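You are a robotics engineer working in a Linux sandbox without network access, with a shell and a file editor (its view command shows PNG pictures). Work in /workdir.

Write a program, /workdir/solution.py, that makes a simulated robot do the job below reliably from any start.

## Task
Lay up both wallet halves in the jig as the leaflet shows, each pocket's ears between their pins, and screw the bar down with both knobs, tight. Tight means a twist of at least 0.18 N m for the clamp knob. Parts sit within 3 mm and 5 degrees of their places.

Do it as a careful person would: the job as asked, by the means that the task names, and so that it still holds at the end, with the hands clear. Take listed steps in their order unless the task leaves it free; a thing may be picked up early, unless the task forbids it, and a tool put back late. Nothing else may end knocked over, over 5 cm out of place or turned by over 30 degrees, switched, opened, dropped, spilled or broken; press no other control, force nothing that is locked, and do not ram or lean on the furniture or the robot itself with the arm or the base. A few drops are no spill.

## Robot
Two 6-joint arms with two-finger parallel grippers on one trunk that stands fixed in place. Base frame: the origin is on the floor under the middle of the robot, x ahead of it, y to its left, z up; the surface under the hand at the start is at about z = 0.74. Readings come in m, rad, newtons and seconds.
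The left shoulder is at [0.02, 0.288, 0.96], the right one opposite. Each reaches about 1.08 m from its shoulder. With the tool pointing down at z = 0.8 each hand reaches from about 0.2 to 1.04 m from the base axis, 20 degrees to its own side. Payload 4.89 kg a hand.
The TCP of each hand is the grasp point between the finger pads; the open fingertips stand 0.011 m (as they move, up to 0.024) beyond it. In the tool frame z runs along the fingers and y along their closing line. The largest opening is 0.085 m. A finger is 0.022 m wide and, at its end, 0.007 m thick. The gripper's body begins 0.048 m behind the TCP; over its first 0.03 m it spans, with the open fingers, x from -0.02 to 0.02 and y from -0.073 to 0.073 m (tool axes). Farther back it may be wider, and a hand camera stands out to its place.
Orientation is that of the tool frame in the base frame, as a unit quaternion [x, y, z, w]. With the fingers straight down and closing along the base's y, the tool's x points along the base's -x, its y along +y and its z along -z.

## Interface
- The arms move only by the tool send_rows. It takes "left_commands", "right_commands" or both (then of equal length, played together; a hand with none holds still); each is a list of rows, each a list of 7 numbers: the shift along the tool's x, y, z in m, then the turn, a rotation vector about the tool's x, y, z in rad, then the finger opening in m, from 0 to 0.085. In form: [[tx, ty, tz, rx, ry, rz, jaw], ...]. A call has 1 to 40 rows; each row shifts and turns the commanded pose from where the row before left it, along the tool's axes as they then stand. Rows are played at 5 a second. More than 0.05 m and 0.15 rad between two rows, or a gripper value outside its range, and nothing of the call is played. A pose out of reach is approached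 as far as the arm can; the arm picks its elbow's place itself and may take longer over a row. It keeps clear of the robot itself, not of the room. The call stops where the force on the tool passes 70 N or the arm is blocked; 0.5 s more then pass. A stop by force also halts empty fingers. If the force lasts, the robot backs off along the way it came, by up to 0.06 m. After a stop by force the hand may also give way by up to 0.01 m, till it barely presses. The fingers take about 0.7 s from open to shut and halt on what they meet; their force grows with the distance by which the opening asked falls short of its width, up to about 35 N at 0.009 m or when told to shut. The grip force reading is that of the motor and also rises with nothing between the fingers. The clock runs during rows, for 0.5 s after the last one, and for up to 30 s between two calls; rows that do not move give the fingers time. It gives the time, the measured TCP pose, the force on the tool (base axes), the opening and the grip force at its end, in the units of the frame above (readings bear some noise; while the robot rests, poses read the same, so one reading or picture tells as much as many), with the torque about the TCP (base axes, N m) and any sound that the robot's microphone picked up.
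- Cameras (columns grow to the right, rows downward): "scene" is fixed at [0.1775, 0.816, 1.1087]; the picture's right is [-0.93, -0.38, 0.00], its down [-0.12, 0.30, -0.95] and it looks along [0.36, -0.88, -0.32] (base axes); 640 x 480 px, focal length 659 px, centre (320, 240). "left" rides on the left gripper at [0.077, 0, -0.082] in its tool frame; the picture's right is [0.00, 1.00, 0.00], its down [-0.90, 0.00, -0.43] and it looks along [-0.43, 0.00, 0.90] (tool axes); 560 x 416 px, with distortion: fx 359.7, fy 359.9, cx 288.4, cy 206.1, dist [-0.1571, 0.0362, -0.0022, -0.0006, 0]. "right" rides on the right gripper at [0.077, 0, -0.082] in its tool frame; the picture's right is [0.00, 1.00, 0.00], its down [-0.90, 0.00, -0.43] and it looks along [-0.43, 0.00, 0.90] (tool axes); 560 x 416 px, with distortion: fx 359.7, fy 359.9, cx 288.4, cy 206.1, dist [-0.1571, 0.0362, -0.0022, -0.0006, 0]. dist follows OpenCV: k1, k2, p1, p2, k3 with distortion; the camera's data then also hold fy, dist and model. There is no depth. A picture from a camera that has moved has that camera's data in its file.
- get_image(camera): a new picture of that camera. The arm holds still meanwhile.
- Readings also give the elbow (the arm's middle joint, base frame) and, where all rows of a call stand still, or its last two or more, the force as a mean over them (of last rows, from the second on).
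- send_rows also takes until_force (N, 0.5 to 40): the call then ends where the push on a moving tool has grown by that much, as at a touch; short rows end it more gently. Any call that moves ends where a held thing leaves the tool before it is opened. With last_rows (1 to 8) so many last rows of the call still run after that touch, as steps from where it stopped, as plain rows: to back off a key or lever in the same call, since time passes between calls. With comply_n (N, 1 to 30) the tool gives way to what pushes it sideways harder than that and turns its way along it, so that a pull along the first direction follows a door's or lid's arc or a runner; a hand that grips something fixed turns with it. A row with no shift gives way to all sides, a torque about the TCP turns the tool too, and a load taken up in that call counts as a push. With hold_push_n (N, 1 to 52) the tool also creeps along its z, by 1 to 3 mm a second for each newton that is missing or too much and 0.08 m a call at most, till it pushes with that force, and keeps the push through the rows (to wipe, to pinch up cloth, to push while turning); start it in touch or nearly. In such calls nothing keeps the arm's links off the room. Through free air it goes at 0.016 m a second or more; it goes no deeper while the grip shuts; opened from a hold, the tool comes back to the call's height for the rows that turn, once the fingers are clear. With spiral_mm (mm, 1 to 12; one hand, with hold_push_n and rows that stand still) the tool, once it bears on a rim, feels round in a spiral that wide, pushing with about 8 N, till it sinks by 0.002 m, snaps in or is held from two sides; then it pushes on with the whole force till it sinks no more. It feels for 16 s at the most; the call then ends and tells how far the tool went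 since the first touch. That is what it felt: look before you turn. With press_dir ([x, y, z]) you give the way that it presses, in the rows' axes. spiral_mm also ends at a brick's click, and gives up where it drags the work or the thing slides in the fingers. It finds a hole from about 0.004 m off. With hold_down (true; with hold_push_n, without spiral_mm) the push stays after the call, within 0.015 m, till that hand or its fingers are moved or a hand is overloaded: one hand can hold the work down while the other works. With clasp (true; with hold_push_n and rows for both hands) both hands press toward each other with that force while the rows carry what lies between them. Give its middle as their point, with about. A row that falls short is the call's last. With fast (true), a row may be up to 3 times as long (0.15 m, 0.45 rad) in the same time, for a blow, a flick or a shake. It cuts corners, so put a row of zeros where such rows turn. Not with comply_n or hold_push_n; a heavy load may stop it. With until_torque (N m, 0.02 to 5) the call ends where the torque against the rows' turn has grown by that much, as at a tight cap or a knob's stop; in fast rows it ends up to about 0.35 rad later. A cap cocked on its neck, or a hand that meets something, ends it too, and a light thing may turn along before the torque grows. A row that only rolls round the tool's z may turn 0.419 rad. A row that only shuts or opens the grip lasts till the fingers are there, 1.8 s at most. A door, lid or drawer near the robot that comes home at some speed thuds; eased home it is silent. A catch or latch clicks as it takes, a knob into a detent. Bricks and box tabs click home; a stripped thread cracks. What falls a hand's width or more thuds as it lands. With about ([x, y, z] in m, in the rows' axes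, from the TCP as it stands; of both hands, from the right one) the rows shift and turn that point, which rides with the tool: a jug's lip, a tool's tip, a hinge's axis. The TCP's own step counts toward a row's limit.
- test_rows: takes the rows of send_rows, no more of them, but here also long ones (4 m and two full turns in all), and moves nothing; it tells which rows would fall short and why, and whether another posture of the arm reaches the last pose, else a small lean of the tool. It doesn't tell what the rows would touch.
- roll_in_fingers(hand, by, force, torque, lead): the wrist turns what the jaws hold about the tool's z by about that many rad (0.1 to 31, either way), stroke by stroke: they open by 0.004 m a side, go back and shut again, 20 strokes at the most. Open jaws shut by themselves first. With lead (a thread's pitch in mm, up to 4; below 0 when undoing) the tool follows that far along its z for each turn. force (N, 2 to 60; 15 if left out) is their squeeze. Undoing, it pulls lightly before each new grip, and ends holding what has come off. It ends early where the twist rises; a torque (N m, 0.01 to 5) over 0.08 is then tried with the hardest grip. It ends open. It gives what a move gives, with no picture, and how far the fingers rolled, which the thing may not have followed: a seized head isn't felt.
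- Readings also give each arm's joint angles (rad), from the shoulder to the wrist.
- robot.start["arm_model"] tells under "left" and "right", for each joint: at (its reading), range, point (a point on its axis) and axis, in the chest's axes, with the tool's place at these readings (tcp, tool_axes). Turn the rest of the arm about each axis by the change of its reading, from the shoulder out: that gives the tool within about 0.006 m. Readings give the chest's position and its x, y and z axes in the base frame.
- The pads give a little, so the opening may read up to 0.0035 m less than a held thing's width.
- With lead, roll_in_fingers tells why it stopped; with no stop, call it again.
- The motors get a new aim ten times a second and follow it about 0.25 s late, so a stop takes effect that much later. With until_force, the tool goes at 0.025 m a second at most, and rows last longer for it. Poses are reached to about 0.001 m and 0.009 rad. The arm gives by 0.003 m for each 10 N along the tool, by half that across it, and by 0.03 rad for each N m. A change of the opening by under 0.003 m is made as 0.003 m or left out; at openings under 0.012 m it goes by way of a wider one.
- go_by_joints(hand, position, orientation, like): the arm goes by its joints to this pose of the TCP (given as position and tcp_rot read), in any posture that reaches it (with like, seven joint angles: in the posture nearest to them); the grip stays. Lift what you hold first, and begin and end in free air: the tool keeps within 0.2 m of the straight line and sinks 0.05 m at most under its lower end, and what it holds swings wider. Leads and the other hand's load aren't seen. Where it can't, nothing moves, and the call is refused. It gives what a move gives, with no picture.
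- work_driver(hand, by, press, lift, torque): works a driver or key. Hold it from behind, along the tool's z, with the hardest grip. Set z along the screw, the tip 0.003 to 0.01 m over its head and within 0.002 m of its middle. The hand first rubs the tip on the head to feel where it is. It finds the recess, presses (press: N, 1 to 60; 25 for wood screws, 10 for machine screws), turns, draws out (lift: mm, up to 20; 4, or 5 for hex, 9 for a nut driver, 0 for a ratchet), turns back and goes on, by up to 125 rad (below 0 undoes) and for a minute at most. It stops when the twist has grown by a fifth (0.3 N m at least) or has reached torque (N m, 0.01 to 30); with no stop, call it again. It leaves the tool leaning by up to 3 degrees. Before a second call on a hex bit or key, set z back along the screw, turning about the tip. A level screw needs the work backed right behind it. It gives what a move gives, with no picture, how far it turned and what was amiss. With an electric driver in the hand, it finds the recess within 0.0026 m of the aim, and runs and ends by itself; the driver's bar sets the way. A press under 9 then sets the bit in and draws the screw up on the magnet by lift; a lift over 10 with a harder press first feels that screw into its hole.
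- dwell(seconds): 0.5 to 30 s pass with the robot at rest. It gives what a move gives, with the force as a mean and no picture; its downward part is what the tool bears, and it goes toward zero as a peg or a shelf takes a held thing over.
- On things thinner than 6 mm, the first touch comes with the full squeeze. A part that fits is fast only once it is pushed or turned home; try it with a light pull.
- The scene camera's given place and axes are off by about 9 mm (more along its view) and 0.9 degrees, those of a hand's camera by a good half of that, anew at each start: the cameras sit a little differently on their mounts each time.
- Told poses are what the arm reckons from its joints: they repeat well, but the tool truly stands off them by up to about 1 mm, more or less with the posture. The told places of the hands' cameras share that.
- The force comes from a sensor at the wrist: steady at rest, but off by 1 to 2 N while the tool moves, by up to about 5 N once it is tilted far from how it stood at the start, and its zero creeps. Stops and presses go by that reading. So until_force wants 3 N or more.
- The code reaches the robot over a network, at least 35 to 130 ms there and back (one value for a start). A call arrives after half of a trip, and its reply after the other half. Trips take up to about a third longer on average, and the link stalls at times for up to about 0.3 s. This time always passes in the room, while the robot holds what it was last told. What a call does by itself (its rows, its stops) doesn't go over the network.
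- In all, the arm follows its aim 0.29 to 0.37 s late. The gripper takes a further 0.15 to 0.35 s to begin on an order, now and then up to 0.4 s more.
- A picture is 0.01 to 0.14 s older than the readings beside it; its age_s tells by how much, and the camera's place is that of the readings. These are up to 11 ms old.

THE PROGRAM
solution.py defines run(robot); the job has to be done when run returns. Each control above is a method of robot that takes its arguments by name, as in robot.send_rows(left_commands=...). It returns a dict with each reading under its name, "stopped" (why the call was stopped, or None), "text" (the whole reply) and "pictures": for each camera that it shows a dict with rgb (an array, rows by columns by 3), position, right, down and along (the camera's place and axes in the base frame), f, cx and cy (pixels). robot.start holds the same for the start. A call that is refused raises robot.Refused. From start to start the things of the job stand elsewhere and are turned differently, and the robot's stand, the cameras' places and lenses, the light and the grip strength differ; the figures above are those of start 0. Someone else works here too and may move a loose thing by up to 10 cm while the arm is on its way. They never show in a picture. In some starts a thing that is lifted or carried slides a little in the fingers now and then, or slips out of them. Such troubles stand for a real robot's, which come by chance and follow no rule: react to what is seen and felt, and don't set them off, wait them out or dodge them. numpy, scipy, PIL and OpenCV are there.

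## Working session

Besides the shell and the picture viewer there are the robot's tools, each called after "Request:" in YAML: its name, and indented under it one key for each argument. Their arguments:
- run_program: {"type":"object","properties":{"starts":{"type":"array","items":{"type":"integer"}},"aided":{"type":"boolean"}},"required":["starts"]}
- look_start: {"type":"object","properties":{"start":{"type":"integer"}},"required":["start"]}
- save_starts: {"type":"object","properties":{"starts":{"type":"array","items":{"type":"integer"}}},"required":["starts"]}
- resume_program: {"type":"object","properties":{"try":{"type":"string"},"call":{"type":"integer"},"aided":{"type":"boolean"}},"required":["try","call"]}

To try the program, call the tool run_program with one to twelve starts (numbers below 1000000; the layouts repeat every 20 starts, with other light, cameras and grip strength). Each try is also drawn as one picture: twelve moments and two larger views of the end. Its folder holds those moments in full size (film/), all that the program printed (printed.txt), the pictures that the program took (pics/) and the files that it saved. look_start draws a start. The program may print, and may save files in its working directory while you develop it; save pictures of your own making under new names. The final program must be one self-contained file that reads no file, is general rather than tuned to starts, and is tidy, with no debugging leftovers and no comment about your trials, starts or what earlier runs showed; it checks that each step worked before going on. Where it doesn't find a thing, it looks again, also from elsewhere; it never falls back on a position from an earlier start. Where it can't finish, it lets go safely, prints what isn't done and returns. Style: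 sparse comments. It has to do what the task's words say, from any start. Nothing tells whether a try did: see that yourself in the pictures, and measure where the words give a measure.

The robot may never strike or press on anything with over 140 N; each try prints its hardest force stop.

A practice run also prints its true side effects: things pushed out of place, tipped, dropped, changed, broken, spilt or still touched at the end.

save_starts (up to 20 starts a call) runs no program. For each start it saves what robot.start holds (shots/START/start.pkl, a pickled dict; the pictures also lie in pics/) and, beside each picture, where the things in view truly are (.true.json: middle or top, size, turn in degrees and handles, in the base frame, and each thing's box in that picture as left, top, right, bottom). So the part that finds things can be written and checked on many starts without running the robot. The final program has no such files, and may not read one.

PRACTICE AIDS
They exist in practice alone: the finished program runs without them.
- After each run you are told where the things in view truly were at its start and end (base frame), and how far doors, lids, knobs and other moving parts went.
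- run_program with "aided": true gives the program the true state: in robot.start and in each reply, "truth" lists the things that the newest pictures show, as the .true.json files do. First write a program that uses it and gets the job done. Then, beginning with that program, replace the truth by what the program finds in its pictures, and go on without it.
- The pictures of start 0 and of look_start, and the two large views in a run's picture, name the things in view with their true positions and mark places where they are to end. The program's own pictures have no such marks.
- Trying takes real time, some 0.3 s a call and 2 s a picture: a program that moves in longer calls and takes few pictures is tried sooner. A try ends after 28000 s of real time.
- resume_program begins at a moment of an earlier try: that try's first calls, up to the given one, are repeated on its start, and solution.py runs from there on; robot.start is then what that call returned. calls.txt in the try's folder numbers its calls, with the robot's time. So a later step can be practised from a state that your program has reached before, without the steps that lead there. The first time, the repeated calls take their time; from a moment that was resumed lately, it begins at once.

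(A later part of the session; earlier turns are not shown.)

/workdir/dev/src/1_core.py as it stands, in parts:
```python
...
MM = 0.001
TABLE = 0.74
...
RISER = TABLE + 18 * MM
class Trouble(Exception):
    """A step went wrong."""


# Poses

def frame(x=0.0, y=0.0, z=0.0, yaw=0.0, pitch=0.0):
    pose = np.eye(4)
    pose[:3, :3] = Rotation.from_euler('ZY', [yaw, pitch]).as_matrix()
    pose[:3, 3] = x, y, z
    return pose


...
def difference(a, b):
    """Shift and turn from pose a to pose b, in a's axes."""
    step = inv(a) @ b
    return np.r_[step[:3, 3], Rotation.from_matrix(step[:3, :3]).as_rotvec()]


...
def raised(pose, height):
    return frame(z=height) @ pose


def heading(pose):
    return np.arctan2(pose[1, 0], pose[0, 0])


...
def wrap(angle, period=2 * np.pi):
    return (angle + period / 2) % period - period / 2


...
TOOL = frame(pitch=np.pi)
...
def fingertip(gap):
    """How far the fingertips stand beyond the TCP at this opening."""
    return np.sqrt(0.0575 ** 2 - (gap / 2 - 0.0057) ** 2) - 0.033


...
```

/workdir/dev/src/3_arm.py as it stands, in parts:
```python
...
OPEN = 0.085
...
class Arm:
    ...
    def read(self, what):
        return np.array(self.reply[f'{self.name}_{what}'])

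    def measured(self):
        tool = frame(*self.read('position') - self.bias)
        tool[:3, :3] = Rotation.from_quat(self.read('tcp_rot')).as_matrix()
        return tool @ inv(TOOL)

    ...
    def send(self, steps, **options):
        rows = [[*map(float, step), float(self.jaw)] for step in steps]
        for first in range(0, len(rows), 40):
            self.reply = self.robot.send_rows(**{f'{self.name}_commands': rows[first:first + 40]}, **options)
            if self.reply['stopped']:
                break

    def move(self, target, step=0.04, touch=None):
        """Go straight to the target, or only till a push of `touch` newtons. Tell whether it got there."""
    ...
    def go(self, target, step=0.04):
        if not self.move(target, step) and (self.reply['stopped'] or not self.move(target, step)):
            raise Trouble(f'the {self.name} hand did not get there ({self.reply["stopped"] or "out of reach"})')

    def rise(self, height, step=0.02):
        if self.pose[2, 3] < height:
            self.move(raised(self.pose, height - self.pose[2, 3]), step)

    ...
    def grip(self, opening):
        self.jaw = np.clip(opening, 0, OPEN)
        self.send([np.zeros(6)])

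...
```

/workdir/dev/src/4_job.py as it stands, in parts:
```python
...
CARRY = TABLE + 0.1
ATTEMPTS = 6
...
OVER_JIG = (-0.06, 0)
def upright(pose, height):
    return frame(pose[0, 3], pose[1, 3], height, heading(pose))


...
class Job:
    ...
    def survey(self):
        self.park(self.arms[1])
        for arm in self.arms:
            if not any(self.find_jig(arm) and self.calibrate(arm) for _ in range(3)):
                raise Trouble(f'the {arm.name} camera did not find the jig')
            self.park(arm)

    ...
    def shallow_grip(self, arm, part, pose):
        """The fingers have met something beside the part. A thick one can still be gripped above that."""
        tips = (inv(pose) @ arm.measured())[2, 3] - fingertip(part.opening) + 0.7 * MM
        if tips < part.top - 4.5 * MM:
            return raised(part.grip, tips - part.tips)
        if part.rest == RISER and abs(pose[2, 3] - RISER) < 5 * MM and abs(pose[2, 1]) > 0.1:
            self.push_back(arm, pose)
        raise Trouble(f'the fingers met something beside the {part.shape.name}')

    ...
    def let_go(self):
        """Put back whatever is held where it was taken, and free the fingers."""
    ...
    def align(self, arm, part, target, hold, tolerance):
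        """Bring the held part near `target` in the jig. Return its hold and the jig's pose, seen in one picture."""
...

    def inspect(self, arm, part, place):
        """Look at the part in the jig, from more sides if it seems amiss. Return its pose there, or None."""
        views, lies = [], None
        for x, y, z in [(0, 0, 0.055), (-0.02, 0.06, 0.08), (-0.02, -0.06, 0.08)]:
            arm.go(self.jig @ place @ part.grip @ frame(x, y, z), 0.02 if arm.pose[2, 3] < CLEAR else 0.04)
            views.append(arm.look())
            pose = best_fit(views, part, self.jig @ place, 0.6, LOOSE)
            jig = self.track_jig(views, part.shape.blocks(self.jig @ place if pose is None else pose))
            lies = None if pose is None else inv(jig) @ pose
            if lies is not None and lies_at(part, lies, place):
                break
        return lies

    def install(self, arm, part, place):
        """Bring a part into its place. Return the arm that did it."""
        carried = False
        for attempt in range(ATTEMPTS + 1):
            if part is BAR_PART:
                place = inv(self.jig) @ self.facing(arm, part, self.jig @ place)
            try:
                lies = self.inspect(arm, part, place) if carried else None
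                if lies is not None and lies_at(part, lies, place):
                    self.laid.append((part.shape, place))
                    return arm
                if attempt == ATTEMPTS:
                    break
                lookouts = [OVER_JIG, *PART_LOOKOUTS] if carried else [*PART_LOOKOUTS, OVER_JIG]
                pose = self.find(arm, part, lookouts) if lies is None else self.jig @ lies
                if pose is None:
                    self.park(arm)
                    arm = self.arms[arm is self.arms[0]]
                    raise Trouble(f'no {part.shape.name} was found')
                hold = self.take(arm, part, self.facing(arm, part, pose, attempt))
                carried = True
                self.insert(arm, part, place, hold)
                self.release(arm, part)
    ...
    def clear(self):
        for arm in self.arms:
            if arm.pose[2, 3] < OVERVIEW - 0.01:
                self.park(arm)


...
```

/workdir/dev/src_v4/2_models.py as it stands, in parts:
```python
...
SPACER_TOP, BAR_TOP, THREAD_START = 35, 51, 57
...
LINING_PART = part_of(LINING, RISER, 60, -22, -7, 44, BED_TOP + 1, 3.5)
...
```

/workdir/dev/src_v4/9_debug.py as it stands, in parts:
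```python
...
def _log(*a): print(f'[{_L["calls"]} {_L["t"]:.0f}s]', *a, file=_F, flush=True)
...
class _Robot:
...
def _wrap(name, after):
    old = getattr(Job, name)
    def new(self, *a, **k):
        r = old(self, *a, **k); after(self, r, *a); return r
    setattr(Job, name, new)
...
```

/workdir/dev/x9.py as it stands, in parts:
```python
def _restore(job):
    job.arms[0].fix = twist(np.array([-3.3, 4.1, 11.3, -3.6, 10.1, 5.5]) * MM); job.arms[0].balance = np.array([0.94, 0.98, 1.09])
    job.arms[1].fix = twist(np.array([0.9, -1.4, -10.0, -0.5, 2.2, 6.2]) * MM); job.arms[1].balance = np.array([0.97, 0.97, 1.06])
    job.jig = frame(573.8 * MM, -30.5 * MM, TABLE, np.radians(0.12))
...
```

```bash
cd /workdir/dev && cat build.sh && cat src/9_debug.py && echo ------- && cat x9_95.py && echo ------ && cat mk_resume.py && echo ----- && cat x8.py
```

```text
#!/bin/bash
# build.sh [final]
cd /workdir/dev
if [ "$1" = final ]; then cat src/[1-4]_*.py > ../solution.py; else cat src/[1-4]_*.py src/9_debug.py $1 > ../solution.py; fi
python -m pyflakes ../solution.py 2>/dev/null | grep -v redefinition; python -c "import ast;ast.parse(open('/workdir/solution.py').read())"; wc -l ../solution.py


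# ---- development logging (not part of the final program) ----
import time as _time, sys as _sys
_L = {'truth': None, 'pic': 0, 'calls': 0, 't': 0}
def _show(T): return 'None' if T is None else f'({T[0,3]*1e3:.1f} {T[1,3]*1e3:.1f} {T[2,3]*1e3:.1f}|y{np.degrees(heading(T)):.2f} p{np.degrees(-np.arcsin(T[2,0])):.2f} r{np.degrees(np.arcsin(T[2,1])):.2f})'
_F = open('log.txt', 'w')
def _log(*a): print(f'[{_L["calls"]} {_L["t"]:.0f}s]', *a, file=_F, flush=True)
_NAMES = {'jig': 'wallet jig', 'lining': 'black lining', 'tan pocket': 'tan skived pocket', 'natural pocket': 'natural skived pocket', 'red pocket': 'red tooled pocket', 'clamp bar': 'clamp bar', 'knob': 'clamp knob'}
def _true(shape, pose):
    if not _L['truth'] or pose is None: return ''
    mid = placed(pose, np.array([0, 0, {'jig': 30, 'clamp bar': 8, 'knob': 8}.get(shape.name, .8) * MM]))
    c = [t for t in _L['truth'] if t['name'] == _NAMES[shape.name]]
    if not c: return ''
    t = min(c, key=lambda t: norm(t['centre'] - mid))
    return f'  TRUE err {((mid - t["centre"]) * 1e3).round(1)} yaw {t["yaw"]} tilt {t["tilt"]}'
class _Robot:
    def __init__(s, r): s.r = r; s.start = r.start; s.Refused = r.Refused
    def __getattr__(s, n):
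        def call(**k):
            o = getattr(s.r, n)(**k); _L['calls'] += 1; _L['truth'] = o.get('truth', _L['truth']); _L['t'] = o.get('t', _L['t'])
            ex = [l for l in o['text'].split('\n') if not l.startswith(('t:', 'left', 'right', 'chest'))]
            if n != 'get_image' and (o['stopped'] or ex):
                h = k.get('hand', 'left' if 'left_commands' in k else 'right'); _log('  ROBOT', n, ex, o[h + '_position'], o[h + '_force'], o[h + '_finger_gap'])
            return o
        return call
_tinit = Trouble.__init__
def _trouble(self, *a):
    if 'does not stay' not in a[0] and 'not get tight' not in a[0]: _log('TROUBLE', *a); print(_L['calls'], a[0][:70])
    _tinit(self, *a)
Trouble.__init__ = _trouble
_fit = fit
def fit(*a, **k):
    f = _fit(*a, **k); _L.setdefault('fits', []).append(f); _L['fits'] = _L['fits'][-40:]; return f
def _q(pose):
    m = [f for f in _L['fits'] if f.pose is pose]
    return f'q{m[-1].quality:.2f}/{m[-1].matched}' if m else 'best q%.2f' % max(f.quality for f in _L['fits'][-12:])
_best = best_fit
def best_fit(views, part, guess, *a, **k):
    p = _best(views, part, guess, *a, **k)
    f = _sys._getframe(1); n = f.f_code.co_name
    if n in ('see_hold', 'resting_pose'): n = f.f_back.f_code.co_name
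    _log('  fit', n, _show(p), _q(p), 'inhand', _show(None if p is None else inv(views[-1].hand) @ p), _true(part.shape, p)); return p
def _wrap(name, after):
    old = getattr(Job, name)
    def new(self, *a, **k):
        r = old(self, *a, **k); after(self, r, *a); return r
    setattr(Job, name, new)
_wrap('calibrate', lambda s, r, arm: _log('calibrated', r, arm.name, (difference(np.eye(4), arm.fix) * 1e3).round(1), _show(s.jig), f'q{_L["fits"][-1].quality:.2f}', np.round(arm.balance, 2), _true(JIG, s.jig)))
_wrap('find_jig', lambda s, r, arm: _log('JIG', r, _show(s.jig), _q(None), _true(JIG, s.jig)))
_wrap('find', lambda s, r, arm, part, *a: _log('FIND', arm.name, part.shape.name, _show(r), _q(r), _true(part.shape, r)))
_wrap('track_jig', lambda s, r, *a: _log('  jig', _show(r), f'q{_L["fits"][-1].quality:.2f}/{_L["fits"][-1].matched}'))
_wrap('insert', lambda s, r, arm, *a: _log('  inserted', arm.read('position'), arm.read('force'), arm.read('finger_gap')))
_wrap('inspect', lambda s, r, arm, part, place: _log('INSPECT', arm.name, part.shape.name, None if r is None else ((difference(place, r) * 1e3).round(1), lies_at(part, r, place))))
_run = run
def run(robot):
    np.set_printoptions(suppress=True, linewidth=200)
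    _run(_Robot(robot))
    _log('END')
-------
def _restore(job):
    job.arms[0].fix = twist(np.array([2.0, 8.1, 0.8, -2.7, -5.0, -6.1]) * MM); job.arms[0].balance = np.array([0.98, 1.0, 1.02])
    job.arms[1].fix = twist(np.array([-1.6, -0.2, 3.2, -4.0, 3.5, 4.5]) * MM); job.arms[1].balance = np.array([0.97, 0.99, 1.04])
    job.jig = frame(626.2 * MM, 18.9 * MM, TABLE, np.radians(0.06))
_ai = Arm.__init__
def run(robot):
    np.set_printoptions(suppress=True, linewidth=200)
    r = _Robot(robot); st = dict(robot.start); st['pictures'] = {n: robot.get_image(camera=n)['pictures'][n] for n in ('left', 'right')}; r.start = st
    job = Job(r); _restore(job)
    steps = job.steps(); job.laid.append((steps[0][3].shape, steps[0][4]))
    try: steps[1][1](*steps[1][2:]); job.clear()
    except Trouble as t: print('FAILED', t)
    print(open('log.txt').read()[:3500])
------
"""mk_resume.py run -> prints python that restores calibration"""
import sys,re
t=open(f'/workdir/runs/{sys.argv[1]}/log.txt').read().split('\n')
print('def _restore(job):')
for i,a in enumerate(('left','right')):
    l=[x for x in t if 'calibrated True '+a in x][-1]
    g=re.findall(r'\[([-\d\. e]+)\]',l)
    print(f'    job.arms[{i}].fix = twist(np.array({[float(x) for x in g[0].split()]}) * MM); job.arms[{i}].balance = np.array({[float(x) for x in g[1].split()]})')
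m=re.search(r'\(([-\d.]+) ([-\d.]+) ([-\d.]+)\|y([-\d.]+)',l)
print(f'    job.jig = frame({m[1]} * MM, {m[2]} * MM, TABLE, np.radians({m[4]}))')
-----

# deliberate drops
_S = {'done': set(), 'step': 0, 'stage': None}
_install = Job.install
def _inst(self, arm, part, place):
    _S['step'] += 1
    if 'rng' not in _S: _S['rng'] = np.random.default_rng(int(abs(arm.robot.start['left_position'][0]) * 1e5))
    _S['stage'] = _S['rng'].choice(STAGES); _S['part'] = part
    return _install(self, arm, part, place)
Job.install = _inst
def _drop(arm):
    _log('DROP', _S['step'], _S['stage'], _S['part'].shape.name); print('DROP', _S['step'], _S['stage'], end='; '); _S['stage'] = None
    j = arm.jaw; arm.jaw = min(OPEN, _S['part'].width + 3 * MM); arm.send([np.zeros(6)] * 3); arm.grip(j)
_move = Arm.move
def _mv(self, target, step=0.04, touch=None):
    f = _sys._getframe(1).f_code.co_name
    if _S['stage'] == 'A' and f == 'take' and target[2, 3] > self.pose[2, 3] + .04:
        _move(self, raised(self.pose, .06), .015); _drop(self); return False
    if _S['stage'] in ('B', 'D') and f == 'go' and _sys._getframe(2).f_code.co_name == 'align' and target[2, 3] < self.pose[2, 3] - .02 and norm((target - self.pose)[:2, 3]) < .02:
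        _move(self, raised(target, .0 if _S['stage'] == 'B' else .015), step); _drop(self); self.reply['stopped'] = 'dropped'; return False
    return _move(self, target, step, touch)
Arm.move = _mv
STAGES = ['A', 'A', 'D']
```

```bash
cd /workdir/dev && cp -r src src_v5 && python - <<'EOF'
import re
p='src/1_core.py'; s=open(p).read()
s=s.replace('''    """A step went wrong."""
''','''    """A step went wrong."""


class Blocked(Trouble):
    """The fingers have no room beside a part."""
''')
open(p,'w').write(s)

p='src/3_arm.py'; s=open(p).read()
s=s.replace('''    def rise(self, height, step=0.02):''','''    def drag(self, target, push):
        """Go to the target while the fingers bear on something with `push` newtons."""
        step = difference(self.pose @ TOOL, target @ TOOL)
        count = int(max(norm(step[:3]) / MM, norm(step[3:]) / 0.02)) + 1
        self.send([np.zeros(6)] * 2 + [step / count] * count, hold_push_n=push)
        self.pose = self.measured()

    def rise(self, height, step=0.02):''')
open(p,'w').write(s)

p='src/4_job.py'; s=open(p).read()
s=s.replace("raise Trouble(f'the fingers met something beside the {part.shape.name}')","raise Blocked(f'the fingers met something beside the {part.shape.name}')")
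s=s.replace('''    def inspect(self, arm, part, place):''','''    def slide_home(self, arm, part, pose, place):
        """Draw leather that is caught on the pins into its place, with the shut fingers on its middle."""
        hand = pose @ frame(z=part.top + fingertip(0))
        arm.jaw = 0
        arm.go(raised(hand, 30 * MM), 0.015)
        arm.move(raised(hand, -3 * MM), 2 * MM, touch=3)
        shift = np.r_[(place - pose)[:2, 3], 0]
        middle = frame(*pose[:3, 3])
        arm.drag(frame(*shift) @ middle @ frame(yaw=wrap(heading(place) - heading(pose))) @ inv(middle) @ arm.pose, 3)
        arm.rise(arm.pose[2, 3] + 30 * MM, 0.01)
        arm.grip(part.opening)

    def inspect(self, arm, part, place):''')
s=s.replace('''        carried = False
        for attempt in range(ATTEMPTS + 1):''','''        carried, trouble = False, None
        for attempt in range(ATTEMPTS + 1):''')
s=s.replace('''                    break
                lookouts = [OVER_JIG''','''                    break
                if lies is not None and isinstance(trouble, Blocked) and part.rest == RISER:
                    self.slide_home(arm, part, self.jig @ lies, self.jig @ place)
                    trouble = Trouble(f'the {part.shape.name} does not stay in its place')
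                    continue
                lookouts = [OVER_JIG''')
open(p,'w').write(s)
EOF
diff -r src_v5 src; python mk_resume.py 043_start218 > x12.py; cat >> x12.py <<'EOF'
def run(robot):
    np.set_printoptions(suppress=True, linewidth=200)
    r = _Robot(robot); st = dict(robot.start); st['pictures'] = {n: robot.get_image(camera=n)['pictures'][n] for n in ('left', 'right')}; r.start = st
    job = Job(r); _restore(job)
    steps = job.steps()
    _, _, arm, part, place = steps[0]
    arm.jaw = part.opening
    try:
        lies = job.inspect(arm, part, place)
        job.slide_home(arm, part, job.jig @ lies, job.jig @ place)
        lies = job.inspect(arm, part, place)
    except Trouble as t: print('FAILED', t)
    job.clear()
    print(open('log.txt').read()[:3500])
EOF
./build.sh x12.py
```

```text
diff -r src_v5/1_core.py src/1_core.py
24a25,28
> class Blocked(Trouble):
>     """The fingers have no room beside a part."""
> 
> 
diff -r src_v5/3_arm.py src/3_arm.py
71a72,78
>     def drag(self, target, push):
>         """Go to the target while the fingers bear on something with `push` newtons."""
>         step = difference(self.pose @ TOOL, target @ TOOL)
>         count = int(max(norm(step[:3]) / MM, norm(step[3:]) / 0.02)) + 1
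>         self.send([np.zeros(6)] * 2 + [step / count] * count, hold_push_n=push)
>         self.pose = self.measured()
> 
diff -r src_v5/4_job.py src/4_job.py
175c175
<         raise Trouble(f'the fingers met something beside the {part.shape.name}')
---
>         raise Blocked(f'the fingers met something beside the {part.shape.name}')
265a266,277
>     def slide_home(self, arm, part, pose, place):
>         """Draw leather that is caught on the pins into its place, with the shut fingers on its middle."""
>         hand = pose @ frame(z=part.top + fingertip(0))
>         arm.jaw = 0
>         arm.go(raised(hand, 30 * MM), 0.015)
>         arm.move(raised(hand, -3 * MM), 2 * MM, touch=3)
>         shift = np.r_[(place - pose)[:2, 3], 0]
>         middle = frame(*pose[:3, 3])
>         arm.drag(frame(*shift) @ middle @ frame(yaw=wrap(heading(place) - heading(pose))) @ inv(middle) @ arm.pose, 3)
>         arm.rise(arm.pose[2, 3] + 30 * MM, 0.01)
>         arm.grip(part.opening)
> 
281c293
<         carried = False
---
>         carried, trouble = False, None
291a304,307
>                 if lies is not None and isinstance(trouble, Blocked) and part.rest == RISER:
>                     self.slide_home(arm, part, self.jig @ lies, self.jig @ place)
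>                     trouble = Trouble(f'the {part.shape.name} does not stay in its place')
>                     continue
1063 ../solution.py
```

Request:
resume_program:
  try: "043_start218"
  call: 43
  aided: true

```text
start 218: the program ran to its end; ended at 138 s after 21 calls; force stops 0; side effects: none; picture: runs/044_start218/film.png
truly, at the start (base frame, m): wallet jig middle [0.725, 0.02, 0.77], turned -90.0 degrees; black lining middle [0.729, 0.441, 0.759], turned -93.0 degrees; tan skived pocket middle [0.589, 0.347, 0.759], turned -93.0 degrees; natural skived pocket middle [0.584, 0.245, 0.759], turned -93.0 degrees; tan skived pocket middle [0.595, 0.449, 0.759], turned -93.0 degrees; red tooled pocket middle [0.703, 0.34, 0.759], turned -93.0 degrees; black lining middle [0.71, -0.396, 0.759], turned -92.0 degrees; tan skived pocket middle [0.576, -0.39, 0.759], turned -92.0 degrees; natural skived pocket middle [0.585, -0.187, 0.759], turned -92.0 degrees; tan skived pocket middle [0.581, -0.289, 0.759], turned -92.0 degrees; red tooled pocket middle [0.695, -0.293, 0.759], turned -92.0 degrees; clamp bar middle [0.821, -0.299, 0.757], turned -92.0 degrees; clamp knob middle [0.697, 0.239, 0.757], turned -93.0 degrees; clamp knob middle [0.695, -0.179, 0.757], turned -103.0 degrees; parts board middle [0.691, 0.341, 0.749], turned -93.0 degrees; parts board middle [0.683, -0.293, 0.749], turned -92.0 degrees
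truly, at the end (base frame, m): wallet jig middle [0.725, 0.02, 0.77], turned -90.0 degrees; black lining middle [0.728, 0.083, 0.775], turned -91.0 degrees; tan skived pocket middle [0.589, 0.347, 0.759], turned -93.0 degrees; natural skived pocket middle [0.584, 0.245, 0.759], turned -93.0 degrees; tan skived pocket middle [0.595, 0.449, 0.759], turned -93.0 degrees; red tooled pocket middle [0.703, 0.34, 0.759], turned -93.0 degrees; black lining middle [0.71, -0.396, 0.759], turned -92.0 degrees; tan skived pocket middle [0.576, -0.39, 0.759], turned -92.0 degrees; natural skived pocket middle [0.585, -0.187, 0.759], turned -92.0 degrees; tan skived pocket middle [0.581, -0.289, 0.759], turned -92.0 degrees; red tooled pocket middle [0.695, -0.293, 0.759], turned -92.0 degrees; clamp bar middle [0.821, -0.299, 0.757], turned -92.0 degrees; clamp knob middle [0.697, 0.239, 0.757], turned -93.0 degrees; clamp knob middle [0.695, -0.179, 0.757], turned -103.0 degrees; parts board middle [0.683, -0.293, 0.749], turned -92.0 degrees; parts board middle [0.691, 0.341, 0.749], turned -93.0 degrees
[2 104s]   fit inspect (725.6 83.7 773.1|y-0.65 p0.10 r10.09) q0.88/106 inhand (21.2 8.2 -60.9|y-0.79 p0.24 r10.30)   TRUE err [-1.4 -0.5 -1.1] yaw -91.0 tilt 13
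[2 104s]   jig (723.6 19.7 740.1|y-0.03 p-0.03 r0.04) q0.94/248
[4 106s]   fit inspect (725.4 83.3 774.5|y-0.63 p0.09 r13.70) q0.91/187 inhand (42.1 -52.5 -84.9|y-0.78 p0.23 r13.91)   TRUE err [-1.6 -0.9  0.2] yaw -91.0 tilt 13
[4 106s]   jig (723.6 19.7 740.2|y-0.01 p-0.00 r0.04) q0.93/467
[6 110s]   fit inspect (725.5 83.2 774.3|y-0.64 p-0.02 r13.54) q0.91/283 inhand (42.9 67.5 -84.7|y-0.76 p0.12 r13.75)   TRUE err [-1.5 -0.9  0.1] yaw -91.0 tilt 13
[6 110s]   jig (723.7 19.7 740.2|y-0.01 p-0.07 r-0.01) q0.91/745
[6 110s] INSPECT left lining (array([ -0.2,   7.6,   7.1, 236.5,  -0.5, -11. ]), np.False_)
[8 118s]   ROBOT send_rows ["stopped in row 18 (left hand): the force on the tool changed by as much as was asked; the commanded pose now lies on the row's line, as far along as the tool got"] [0.7266, 0.0771, 0.7986] [0.6, 0.3, 0.8] 0.0
[13 126s]   fit inspect (726.6 83.4 773.2|y-0.79 p0.23 r10.23) q0.88/103 inhand (22.7 7.2 -60.2|y-0.90 p0.56 r10.25)   TRUE err [-1.4  0.3 -1. ] yaw -91.0 tilt 13
[13 126s]   jig (723.8 19.7 740.1|y-0.04 p-0.02 r0.04) q0.91/234
[15 128s]   fit inspect (726.3 83.0 774.6|y-0.77 p0.12 r13.93) q0.90/182 inhand (41.7 -52.8 -83.5|y-0.86 p0.41 r13.92)   TRUE err [-1.7 -0.2  0.4] yaw -91.0 tilt 13
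[15 128s]   jig (723.8 19.7 740.2|y-0.02 p-0.01 r0.05) q0.93/459
[17 132s]   fit inspect (726.3 83.0 774.3|y-0.78 p0.07 r13.51) q0.90/278 inhand (42.4 66.6 -84.7|y-0.87 p-0.08 r13.65)   TRUE err [-1.7 -0.2  0.1] yaw -91.0 tilt 13
[17 132s]   jig (723.8 19.7 740.1|y-0.04 p-0.02 r0.02) q0.91/735
[17 132s] INSPECT left lining (array([  0.5,   7.4,   7.2, 235.5,   0.1, -13.1]), np.False_)
```

View /workdir/runs/044_start218/film.png

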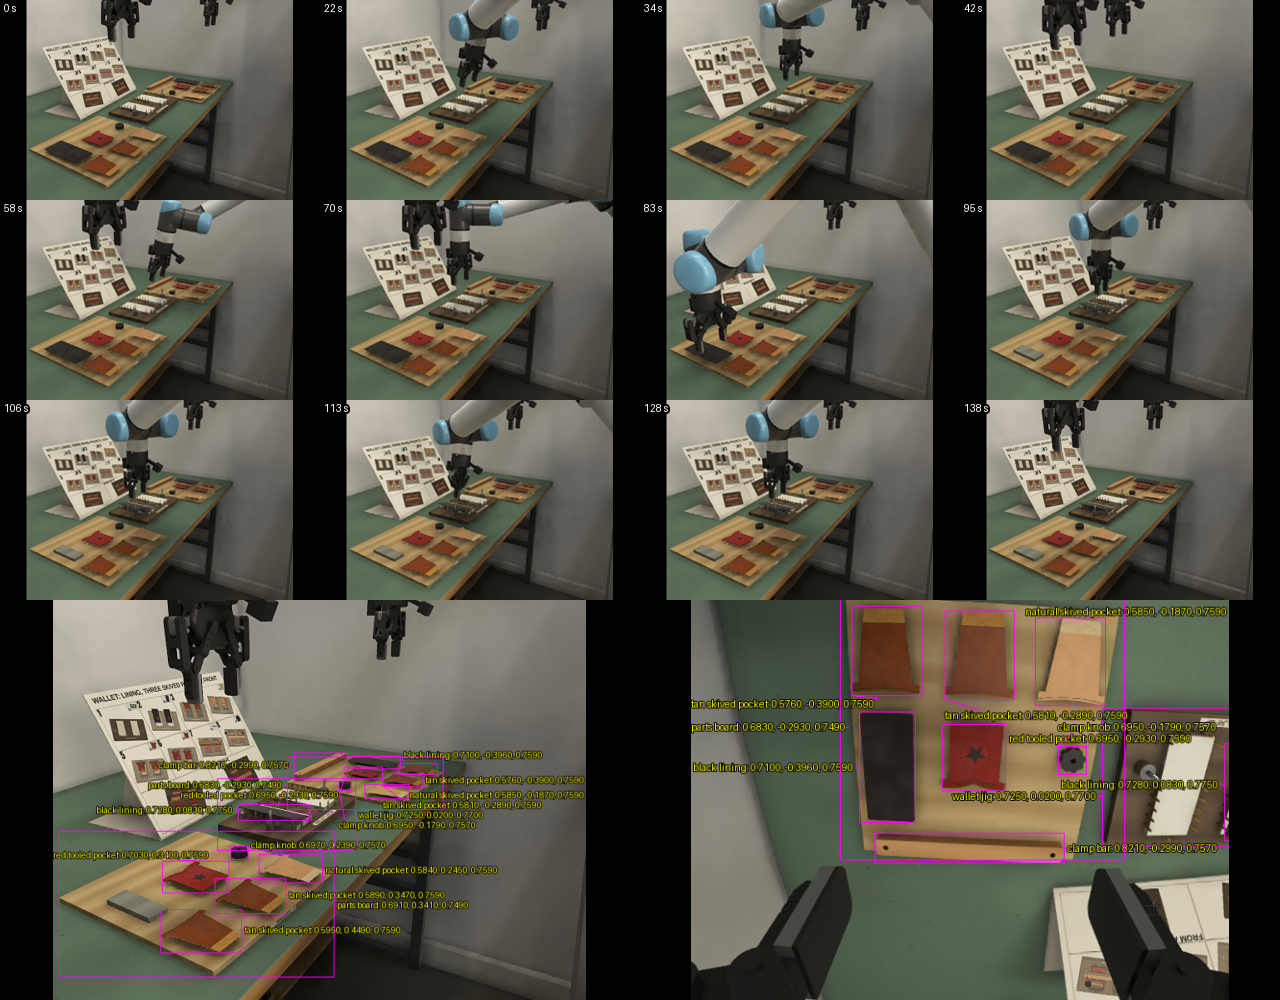

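```bash
cd /workdir/runs/044_start218 && cat calls.txt | tail -24; ls pics film
```

```text
41 97.9 s send_rows
42 100.4 s send_rows
43 100.5 s get_image
44 100.5 s get_image
45 100.6 s get_image
46 103.5 s send_rows
47 103.6 s get_image
48 106.0 s send_rows
49 106.1 s get_image
50 109.7 s send_rows
51 109.8 s get_image
52 113.5 s send_rows
53 117.6 s send_rows
54 120.3 s send_rows
55 122.1 s send_rows
56 123.8 s send_rows
57 125.5 s send_rows
58 125.5 s get_image
59 128.0 s send_rows
60 128.0 s get_image
61 131.6 s send_rows
62 131.7 s get_image
63 133.9 s send_rows
64 137.8 s send_rows
film:
00_0s.png
01_22s.png
02_34s.png
03_42s.png
04_58s.png
05_70s.png
06_83s.png
07_95s.png
08_106s.png
09_113s.png
10_128s.png
11_138s.png

pics:
058_left.json
058_left.png
059_left.json
059_left.png
060_right.json
060_right.png
062_left.json
062_left.png
065_left.json
065_left.png
067_left.json
067_left.png
076_left.json
076_left.png
079_left.json
079_left.png
081_left.json
081_left.png
```

```bash
cd /workdir/dev && cp src_v5/3_arm.py src/3_arm.py && python - <<'EOF'
p='src/4_job.py'; s=open(p).read()
a=s.index("    def slide_home("); b=s.index("    def inspect(")
s=s[:a]+'''    def nudge(self, arm, part, pose, place):
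        """Push leather that leans on the pins toward its place, by its upper edge."""
        grip = pose @ frame(part.grip_x)
        aside = (inv(place) @ grip)[1, 3]
        hand = upright(grip, TABLE + (SPACER_TOP + 1) * MM + fingertip(part.opening))
        arm.jaw = part.opening
        arm.go(raised(hand, 30 * MM), 0.015)
        arm.move(hand, 2 * MM, touch=3)
        arm.move(arm.pose @ frame(y=-aside - np.sign(aside) * (part.opening - part.width) / 2), 2 * MM, touch=8)
        arm.move(arm.pose @ frame(y=np.sign(aside) * 3 * MM), 2 * MM)
        arm.rise(arm.pose[2, 3] + 30 * MM, 0.01)

'''+s[b:]
s=s.replace('self.slide_home(','self.nudge(')
open(p,'w').write(s)
EOF
sed -i 's/slide_home/nudge/' x12.py && ./build.sh x12.py
```

```text
1056 ../solution.py
```

Request:
resume_program:
  try: "043_start218"
  call: 43
  aided: true

```text
start 218: the program ran to its end; ended at 135 s after 21 calls; force stops 0; side effects: none; picture: runs/045_start218/film.png
truly, at the start (base frame, m): wallet jig middle [0.725, 0.02, 0.77], turned -90.0 degrees; black lining middle [0.729, 0.441, 0.759], turned -93.0 degrees; tan skived pocket middle [0.589, 0.347, 0.759], turned -93.0 degrees; natural skived pocket middle [0.584, 0.245, 0.759], turned -93.0 degrees; tan skived pocket middle [0.595, 0.449, 0.759], turned -93.0 degrees; red tooled pocket middle [0.703, 0.34, 0.759], turned -93.0 degrees; black lining middle [0.71, -0.396, 0.759], turned -92.0 degrees; tan skived pocket middle [0.576, -0.39, 0.759], turned -92.0 degrees; natural skived pocket middle [0.585, -0.187, 0.759], turned -92.0 degrees; tan skived pocket middle [0.581, -0.289, 0.759], turned -92.0 degrees; red tooled pocket middle [0.695, -0.293, 0.759], turned -92.0 degrees;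 clamp bar middle [0.821, -0.299, 0.757], turned -92.0 degrees; clamp knob middle [0.697, 0.239, 0.757], turned -93.0 degrees; clamp knob middle [0.695, -0.179, 0.757], turned -103.0 degrees; parts board middle [0.691, 0.341, 0.749], turned -93.0 degrees; parts board middle [0.683, -0.293, 0.749], turned -92.0 degrees
truly, at the end (base frame, m): wallet jig middle [0.725, 0.02, 0.77], turned -90.0 degrees; black lining middle [0.727, 0.084, 0.775], turned -91.0 degrees; tan skived pocket middle [0.589, 0.347, 0.759], turned -93.0 degrees; natural skived pocket middle [0.584, 0.245, 0.759], turned -93.0 degrees; tan skived pocket middle [0.595, 0.449, 0.759], turned -93.0 degrees; red tooled pocket middle [0.703, 0.34, 0.759], turned -93.0 degrees; black lining middle [0.71, -0.396, 0.759], turned -92.0 degrees; tan skived pocket middle [0.576, -0.39, 0.759], turned -92.0 degrees; natural skived pocket middle [0.585, -0.187, 0.759], turned -92.0 degrees; tan skived pocket middle [0.581, -0.289, 0.759], turned -92.0 degrees; red tooled pocket middle [0.695, -0.293, 0.759], turned -92.0 degrees; clamp bar middle [0.821, -0.299, 0.757], turned -92.0 degrees; clamp knob middle [0.697, 0.239, 0.757], turned -93.0 degrees; clamp knob middle [0.695, -0.179, 0.757], turned -103.0 degrees; parts board middle [0.683, -0.293, 0.749], turned -92.0 degrees; parts board middle [0.691, 0.341, 0.749], turned -93.0 degrees
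[2 104s]   fit inspect (725.7 83.4 773.3|y-0.66 p0.12 r11.30) q0.91/108 inhand (22.0 7.8 -60.7|y-0.80 p0.32 r11.50)   TRUE err [-1.3 -0.7 -0.9] yaw -91.0 tilt 13
[2 104s]   jig (723.7 19.6 739.9|y-0.04 p-0.03 r0.07) q0.92/242
[4 106s]   fit inspect (725.6 83.2 774.2|y-0.62 p0.05 r13.73) q0.91/193 inhand (41.3 -51.3 -85.1|y-0.78 p0.24 r13.96)   TRUE err [-1.4 -1.   0. ] yaw -91.0 tilt 13
[4 106s]   jig (723.8 19.6 740.0|y-0.02 p-0.03 r0.07) q0.93/474
[6 110s]   fit inspect (725.7 83.2 774.3|y-0.64 p0.03 r13.59) q0.91/289 inhand (41.3 68.2 -84.8|y-0.31 p0.13 r13.70)   TRUE err [-1.3 -1.   0. ] yaw -91.0 tilt 13
[6 110s]   jig (723.9 19.6 740.0|y-0.02 p-0.08 r0.05) q0.91/754
[6 110s] INSPECT left lining (array([ -0.2,   7.6,   7.2, 236.3,   0.7, -10.9]), np.False_)
[8 116s]   ROBOT send_rows ["stopped in row 9 (left hand): the force on the tool changed by as much as was asked; the commanded pose now lies on the row's line, as far along as the tool got"] [0.7054, 0.084, 0.8098] [0.2, 0.4, 0.5] 0.0712
[13 122s]   fit inspect (726.0 83.6 773.2|y-0.66 p0.07 r11.11) q0.89/105 inhand (21.8 8.6 -61.0|y-0.34 p0.14 r11.28)   TRUE err [-1.  -0.5 -1. ] yaw -91.0 tilt 13
[13 122s]   jig (723.9 19.8 739.9|y-0.04 p-0.05 r0.04) q0.91/242
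[15 125s]   fit inspect (725.8 83.3 774.3|y-0.61 p0.10 r13.66) q0.88/186 inhand (42.0 -52.0 -84.9|y-0.33 p0.17 r13.85)   TRUE err [-1.2 -0.9  0.1] yaw -91.0 tilt 13
[15 125s]   jig (723.9 19.8 740.0|y-0.00 p-0.03 r0.06) q0.93/465
[17 129s]   fit inspect (725.9 83.3 774.0|y-0.60 p-0.07 r13.41) q0.88/278 inhand (40.7 67.5 -85.1|y-0.31 p-0.02 r13.59)   TRUE err [-1.1 -0.9 -0.3] yaw -91.0 tilt 13
[17 129s]   jig (723.9 19.7 740.0|y-0.02 p-0.06 r-0.04) q0.90/733
[17 129s] INSPECT left lining (array([ -0. ,   7.6,   7. , 234.9,  -1.4, -10.2]), np.False_)
```

```bash
cd /workdir/dev && python - <<'EOF'
p='src/4_job.py'; s=open(p).read()
a=s.index("    def nudge("); b=s.index("    def inspect(")
s=s[:a]+'''    def draw_in(self, arm, place):
        """Shut the fingers round the lining's place, behind the stud, to draw a lining off the pins."""
        hand = self.jig @ place @ frame(-46 * MM, 0, fingertip(LINING_PART.width) - 2 * MM)
        arm.jaw = OPEN
        arm.go(raised(hand, 35 * MM), 0.015)
        if arm.move(hand, 2 * MM, touch=3):
            for opening in np.linspace(OPEN, LINING_PART.width, 7)[1:]:
                arm.grip(opening)
            arm.grip(LINING_PART.opening)
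        arm.rise(arm.pose[2, 3] + 30 * MM, 0.01)

'''+s[b:]
s=s.replace('self.nudge(arm, part, self.jig @ lies, self.jig @ place)','self.draw_in(arm, place)').replace('isinstance(trouble, Blocked) and part.rest == RISER','isinstance(trouble, Blocked) and part is LINING_PART')
open(p,'w').write(s)
EOF
sed -i 's/job.nudge(arm, part, job.jig @ lies, job.jig @ place)/job.draw_in(arm, place)/' x12.py && ./build.sh x12.py
```

```text
1055 ../solution.py
```

Request:
resume_program:
  try: "043_start218"
  call: 43
  aided: true

```text
start 218: the program ran to its end; ended at 135 s after 22 calls; force stops 0; side effects: none; picture: runs/046_start218/film.png
truly, at the start (base frame, m): wallet jig middle [0.725, 0.02, 0.77], turned -90.0 degrees; black lining middle [0.729, 0.441, 0.759], turned -93.0 degrees; tan skived pocket middle [0.589, 0.347, 0.759], turned -93.0 degrees; natural skived pocket middle [0.584, 0.245, 0.759], turned -93.0 degrees; tan skived pocket middle [0.595, 0.449, 0.759], turned -93.0 degrees; red tooled pocket middle [0.703, 0.34, 0.759], turned -93.0 degrees; black lining middle [0.71, -0.396, 0.759], turned -92.0 degrees; tan skived pocket middle [0.576, -0.39, 0.759], turned -92.0 degrees; natural skived pocket middle [0.585, -0.187, 0.759], turned -92.0 degrees; tan skived pocket middle [0.581, -0.289, 0.759], turned -92.0 degrees; red tooled pocket middle [0.695, -0.293, 0.759], turned -92.0 degrees; clamp bar middle [0.821, -0.299, 0.757], turned -92.0 degrees; clamp knob middle [0.697, 0.239, 0.757], turned -93.0 degrees; clamp knob middle [0.695, -0.179, 0.757], turned -103.0 degrees; parts board middle [0.691, 0.341, 0.749], turned -93.0 degrees; parts board middle [0.683, -0.293, 0.749], turned -92.0 degrees
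truly, at the end (base frame, m): wallet jig middle [0.725, 0.02, 0.77], turned -90.0 degrees; black lining middle [0.727, 0.076, 0.768], turned -90.0 degrees; tan skived pocket middle [0.589, 0.347, 0.759], turned -93.0 degrees; natural skived pocket middle [0.584, 0.245, 0.759], turned -93.0 degrees; tan skived pocket middle [0.595, 0.449, 0.759], turned -93.0 degrees; red tooled pocket middle [0.703, 0.34, 0.759], turned -93.0 degrees; black lining middle [0.71, -0.396, 0.759], turned -92.0 degrees; tan skived pocket middle [0.576, -0.39, 0.759], turned -92.0 degrees; natural skived pocket middle [0.585, -0.187, 0.759], turned -92.0 degrees; tan skived pocket middle [0.581, -0.289, 0.759], turned -92.0 degrees; red tooled pocket middle [0.695, -0.293, 0.759], turned -92.0 degrees; clamp bar middle [0.821, -0.299, 0.757], turned -92.0 degrees; clamp knob middle [0.697, 0.239, 0.757], turned -93.0 degrees; clamp knob middle [0.695, -0.179, 0.757], turned -103.0 degrees; parts board middle [0.683, -0.293, 0.749], turned -92.0 degrees; parts board middle [0.691, 0.341, 0.749], turned -93.0 degrees
[2 104s]   fit inspect (725.7 83.4 773.3|y-0.66 p0.12 r11.29) q0.91/108 inhand (22.0 7.8 -60.7|y-0.80 p0.31 r11.49)   TRUE err [-1.3 -0.7 -0.9] yaw -91.0 tilt 13
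[2 104s]   jig (723.7 19.6 739.9|y-0.04 p-0.03 r0.07) q0.93/243
[4 106s]   fit inspect (725.6 83.2 774.2|y-0.63 p0.04 r13.51) q0.91/193 inhand (41.3 -51.4 -84.8|y-0.79 p0.24 r13.74)   TRUE err [-1.4 -1.  -0.1] yaw -91.0 tilt 13
[4 106s]   jig (723.7 19.6 740.0|y-0.02 p-0.02 r0.06) q0.93/473
[6 110s]   fit inspect (725.7 83.2 774.2|y-0.64 p0.04 r13.42) q0.90/287 inhand (41.0 68.1 -84.8|y-0.33 p0.11 r13.53)   TRUE err [-1.3 -1.  -0. ] yaw -91.0 tilt 13
[6 110s]   jig (723.9 19.6 740.0|y-0.02 p-0.06 r0.03) q0.91/756
[6 110s] INSPECT left lining (array([ -0.2,   7.6,   7.2, 233.8,   0.5, -11. ]), np.False_)
[18 130s]   fit inspect (725.6 75.4 767.1|y0.09 p-0.08 r-0.19) q0.90/116 inhand (21.8 0.7 -67.9|y0.40 p-0.02 r-0.07)   TRUE err [-1.4 -0.6 -0.1] yaw -90.0 tilt 0
[18 130s]   jig (724.0 19.6 740.0|y0.01 p-0.08 r0.08) q0.89/212
[18 130s] INSPECT left lining (array([-0.3, -0.1, -0. , -4.6,  0. ,  1.4]), np.True_)
```

```bash
cd /workdir/dev && cp src_v5/1_core.py src/1_core.py && cp src_v5/4_job.py src/4_job.py && python - <<'EOF'
p='src/4_job.py'; s=open(p).read()
s=s.replace('''    def inspect(self, arm, part, place):''','''    def draw_in(self, arm, place):
        """Shut the fingers round the lining's place, behind the stud, to draw a lining off the pins."""
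        hand = self.jig @ place @ frame(-46 * MM, 0, fingertip(LINING_PART.width) - 2 * MM)
        arm.jaw = OPEN
        arm.go(raised(hand, 35 * MM), 0.015)
        if arm.move(hand, 2 * MM, touch=3):
            for opening in [*np.linspace(OPEN, LINING_PART.width, 7)[1:], LINING_PART.opening]:
                arm.grip(opening)
        arm.rise(arm.pose[2, 3] + 30 * MM, 0.01)

    def inspect(self, arm, part, place):''')
s=s.replace('''                    break
                lookouts = [OVER_JIG''','''                    break
                if part is LINING_PART and lies is not None and lies[2, 3] > place[2, 3] + 3 * MM and attempt % 2:
                    self.draw_in(arm, place)
                    continue
                lookouts = [OVER_JIG''')
open(p,'w').write(s)
EOF
diff -r src_v5 src
cat > x13.py <<'EOF'

# deliberate off-centre drops over the jig
_S = {'armed': False}
_insert = Job.insert
def _ins(self, arm, part, place, hold):
    if not _S['armed']: return _insert(self, arm, part, place, hold)
    _S['armed'] = False; g = _S['rng']
    high = raised(place, CARRY - TABLE - place[2, 3])
    back = (self.jig @ high @ inv(hold))[0, 3] - arm.pose[0, 3]
    if back < -0.03: arm.move(frame(back) @ arm.pose, 0.025)
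    hold, jig = self.align(arm, part, high, hold, 6 * MM)
    off = g.normal(size=3) * [4, 5, 2.5]
    arm.go(jig @ raised(place, .068 - place[2, 3]) @ frame(off[0] * MM, off[1] * MM, 0, np.radians(off[2])) @ inv(hold), .015)
    _log('DROP', part.shape.name, off.round(1)); print('DROP', part.shape.name, off.round(1), end='; ')
    arm.jaw = min(OPEN, part.width + 3 * MM); arm.send([np.zeros(6)] * 3); arm.grip(part.width - 9 * MM)
    raise Trouble('dropped')
Job.insert = _ins
_wrap('draw_in', lambda s, r, *a: (_log('DRAW_IN'), print('draw_in', end='; ')))
def run(robot):
    np.set_printoptions(suppress=True, linewidth=200)
    _S['rng'] = np.random.default_rng(int(abs(robot.start['left_position'][0]) * 1e5) + SEED)
    job = Job(_Robot(robot)); job.survey()
    for step in job.steps()[:COUNT]:
        _S['armed'] = True
        try: step[1](*step[2:]); print('OK', step[0])
        except Trouble as t: print('FAILED', step[0], t); job.let_go(); job.clear(); break
        job.clear()
SEED, COUNT = 0, 2
EOF
./build.sh x13.py
```

```text
diff -r src_v5/4_job.py src/4_job.py
265a266,275
>     def draw_in(self, arm, place):
>         """Shut the fingers round the lining's place, behind the stud, to draw a lining off the pins."""
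>         hand = self.jig @ place @ frame(-46 * MM, 0, fingertip(LINING_PART.width) - 2 * MM)
>         arm.jaw = OPEN
>         arm.go(raised(hand, 35 * MM), 0.015)
>         if arm.move(hand, 2 * MM, touch=3):
>             for opening in [*np.linspace(OPEN, LINING_PART.width, 7)[1:], LINING_PART.opening]:
>                 arm.grip(opening)
>         arm.rise(arm.pose[2, 3] + 30 * MM, 0.01)
> 
291a302,304
>                 if part is LINING_PART and lies is not None and lies[2, 3] > place[2, 3] + 3 * MM and attempt % 2:
>                     self.draw_in(arm, place)
>                     continue
1059 ../solution.py
```

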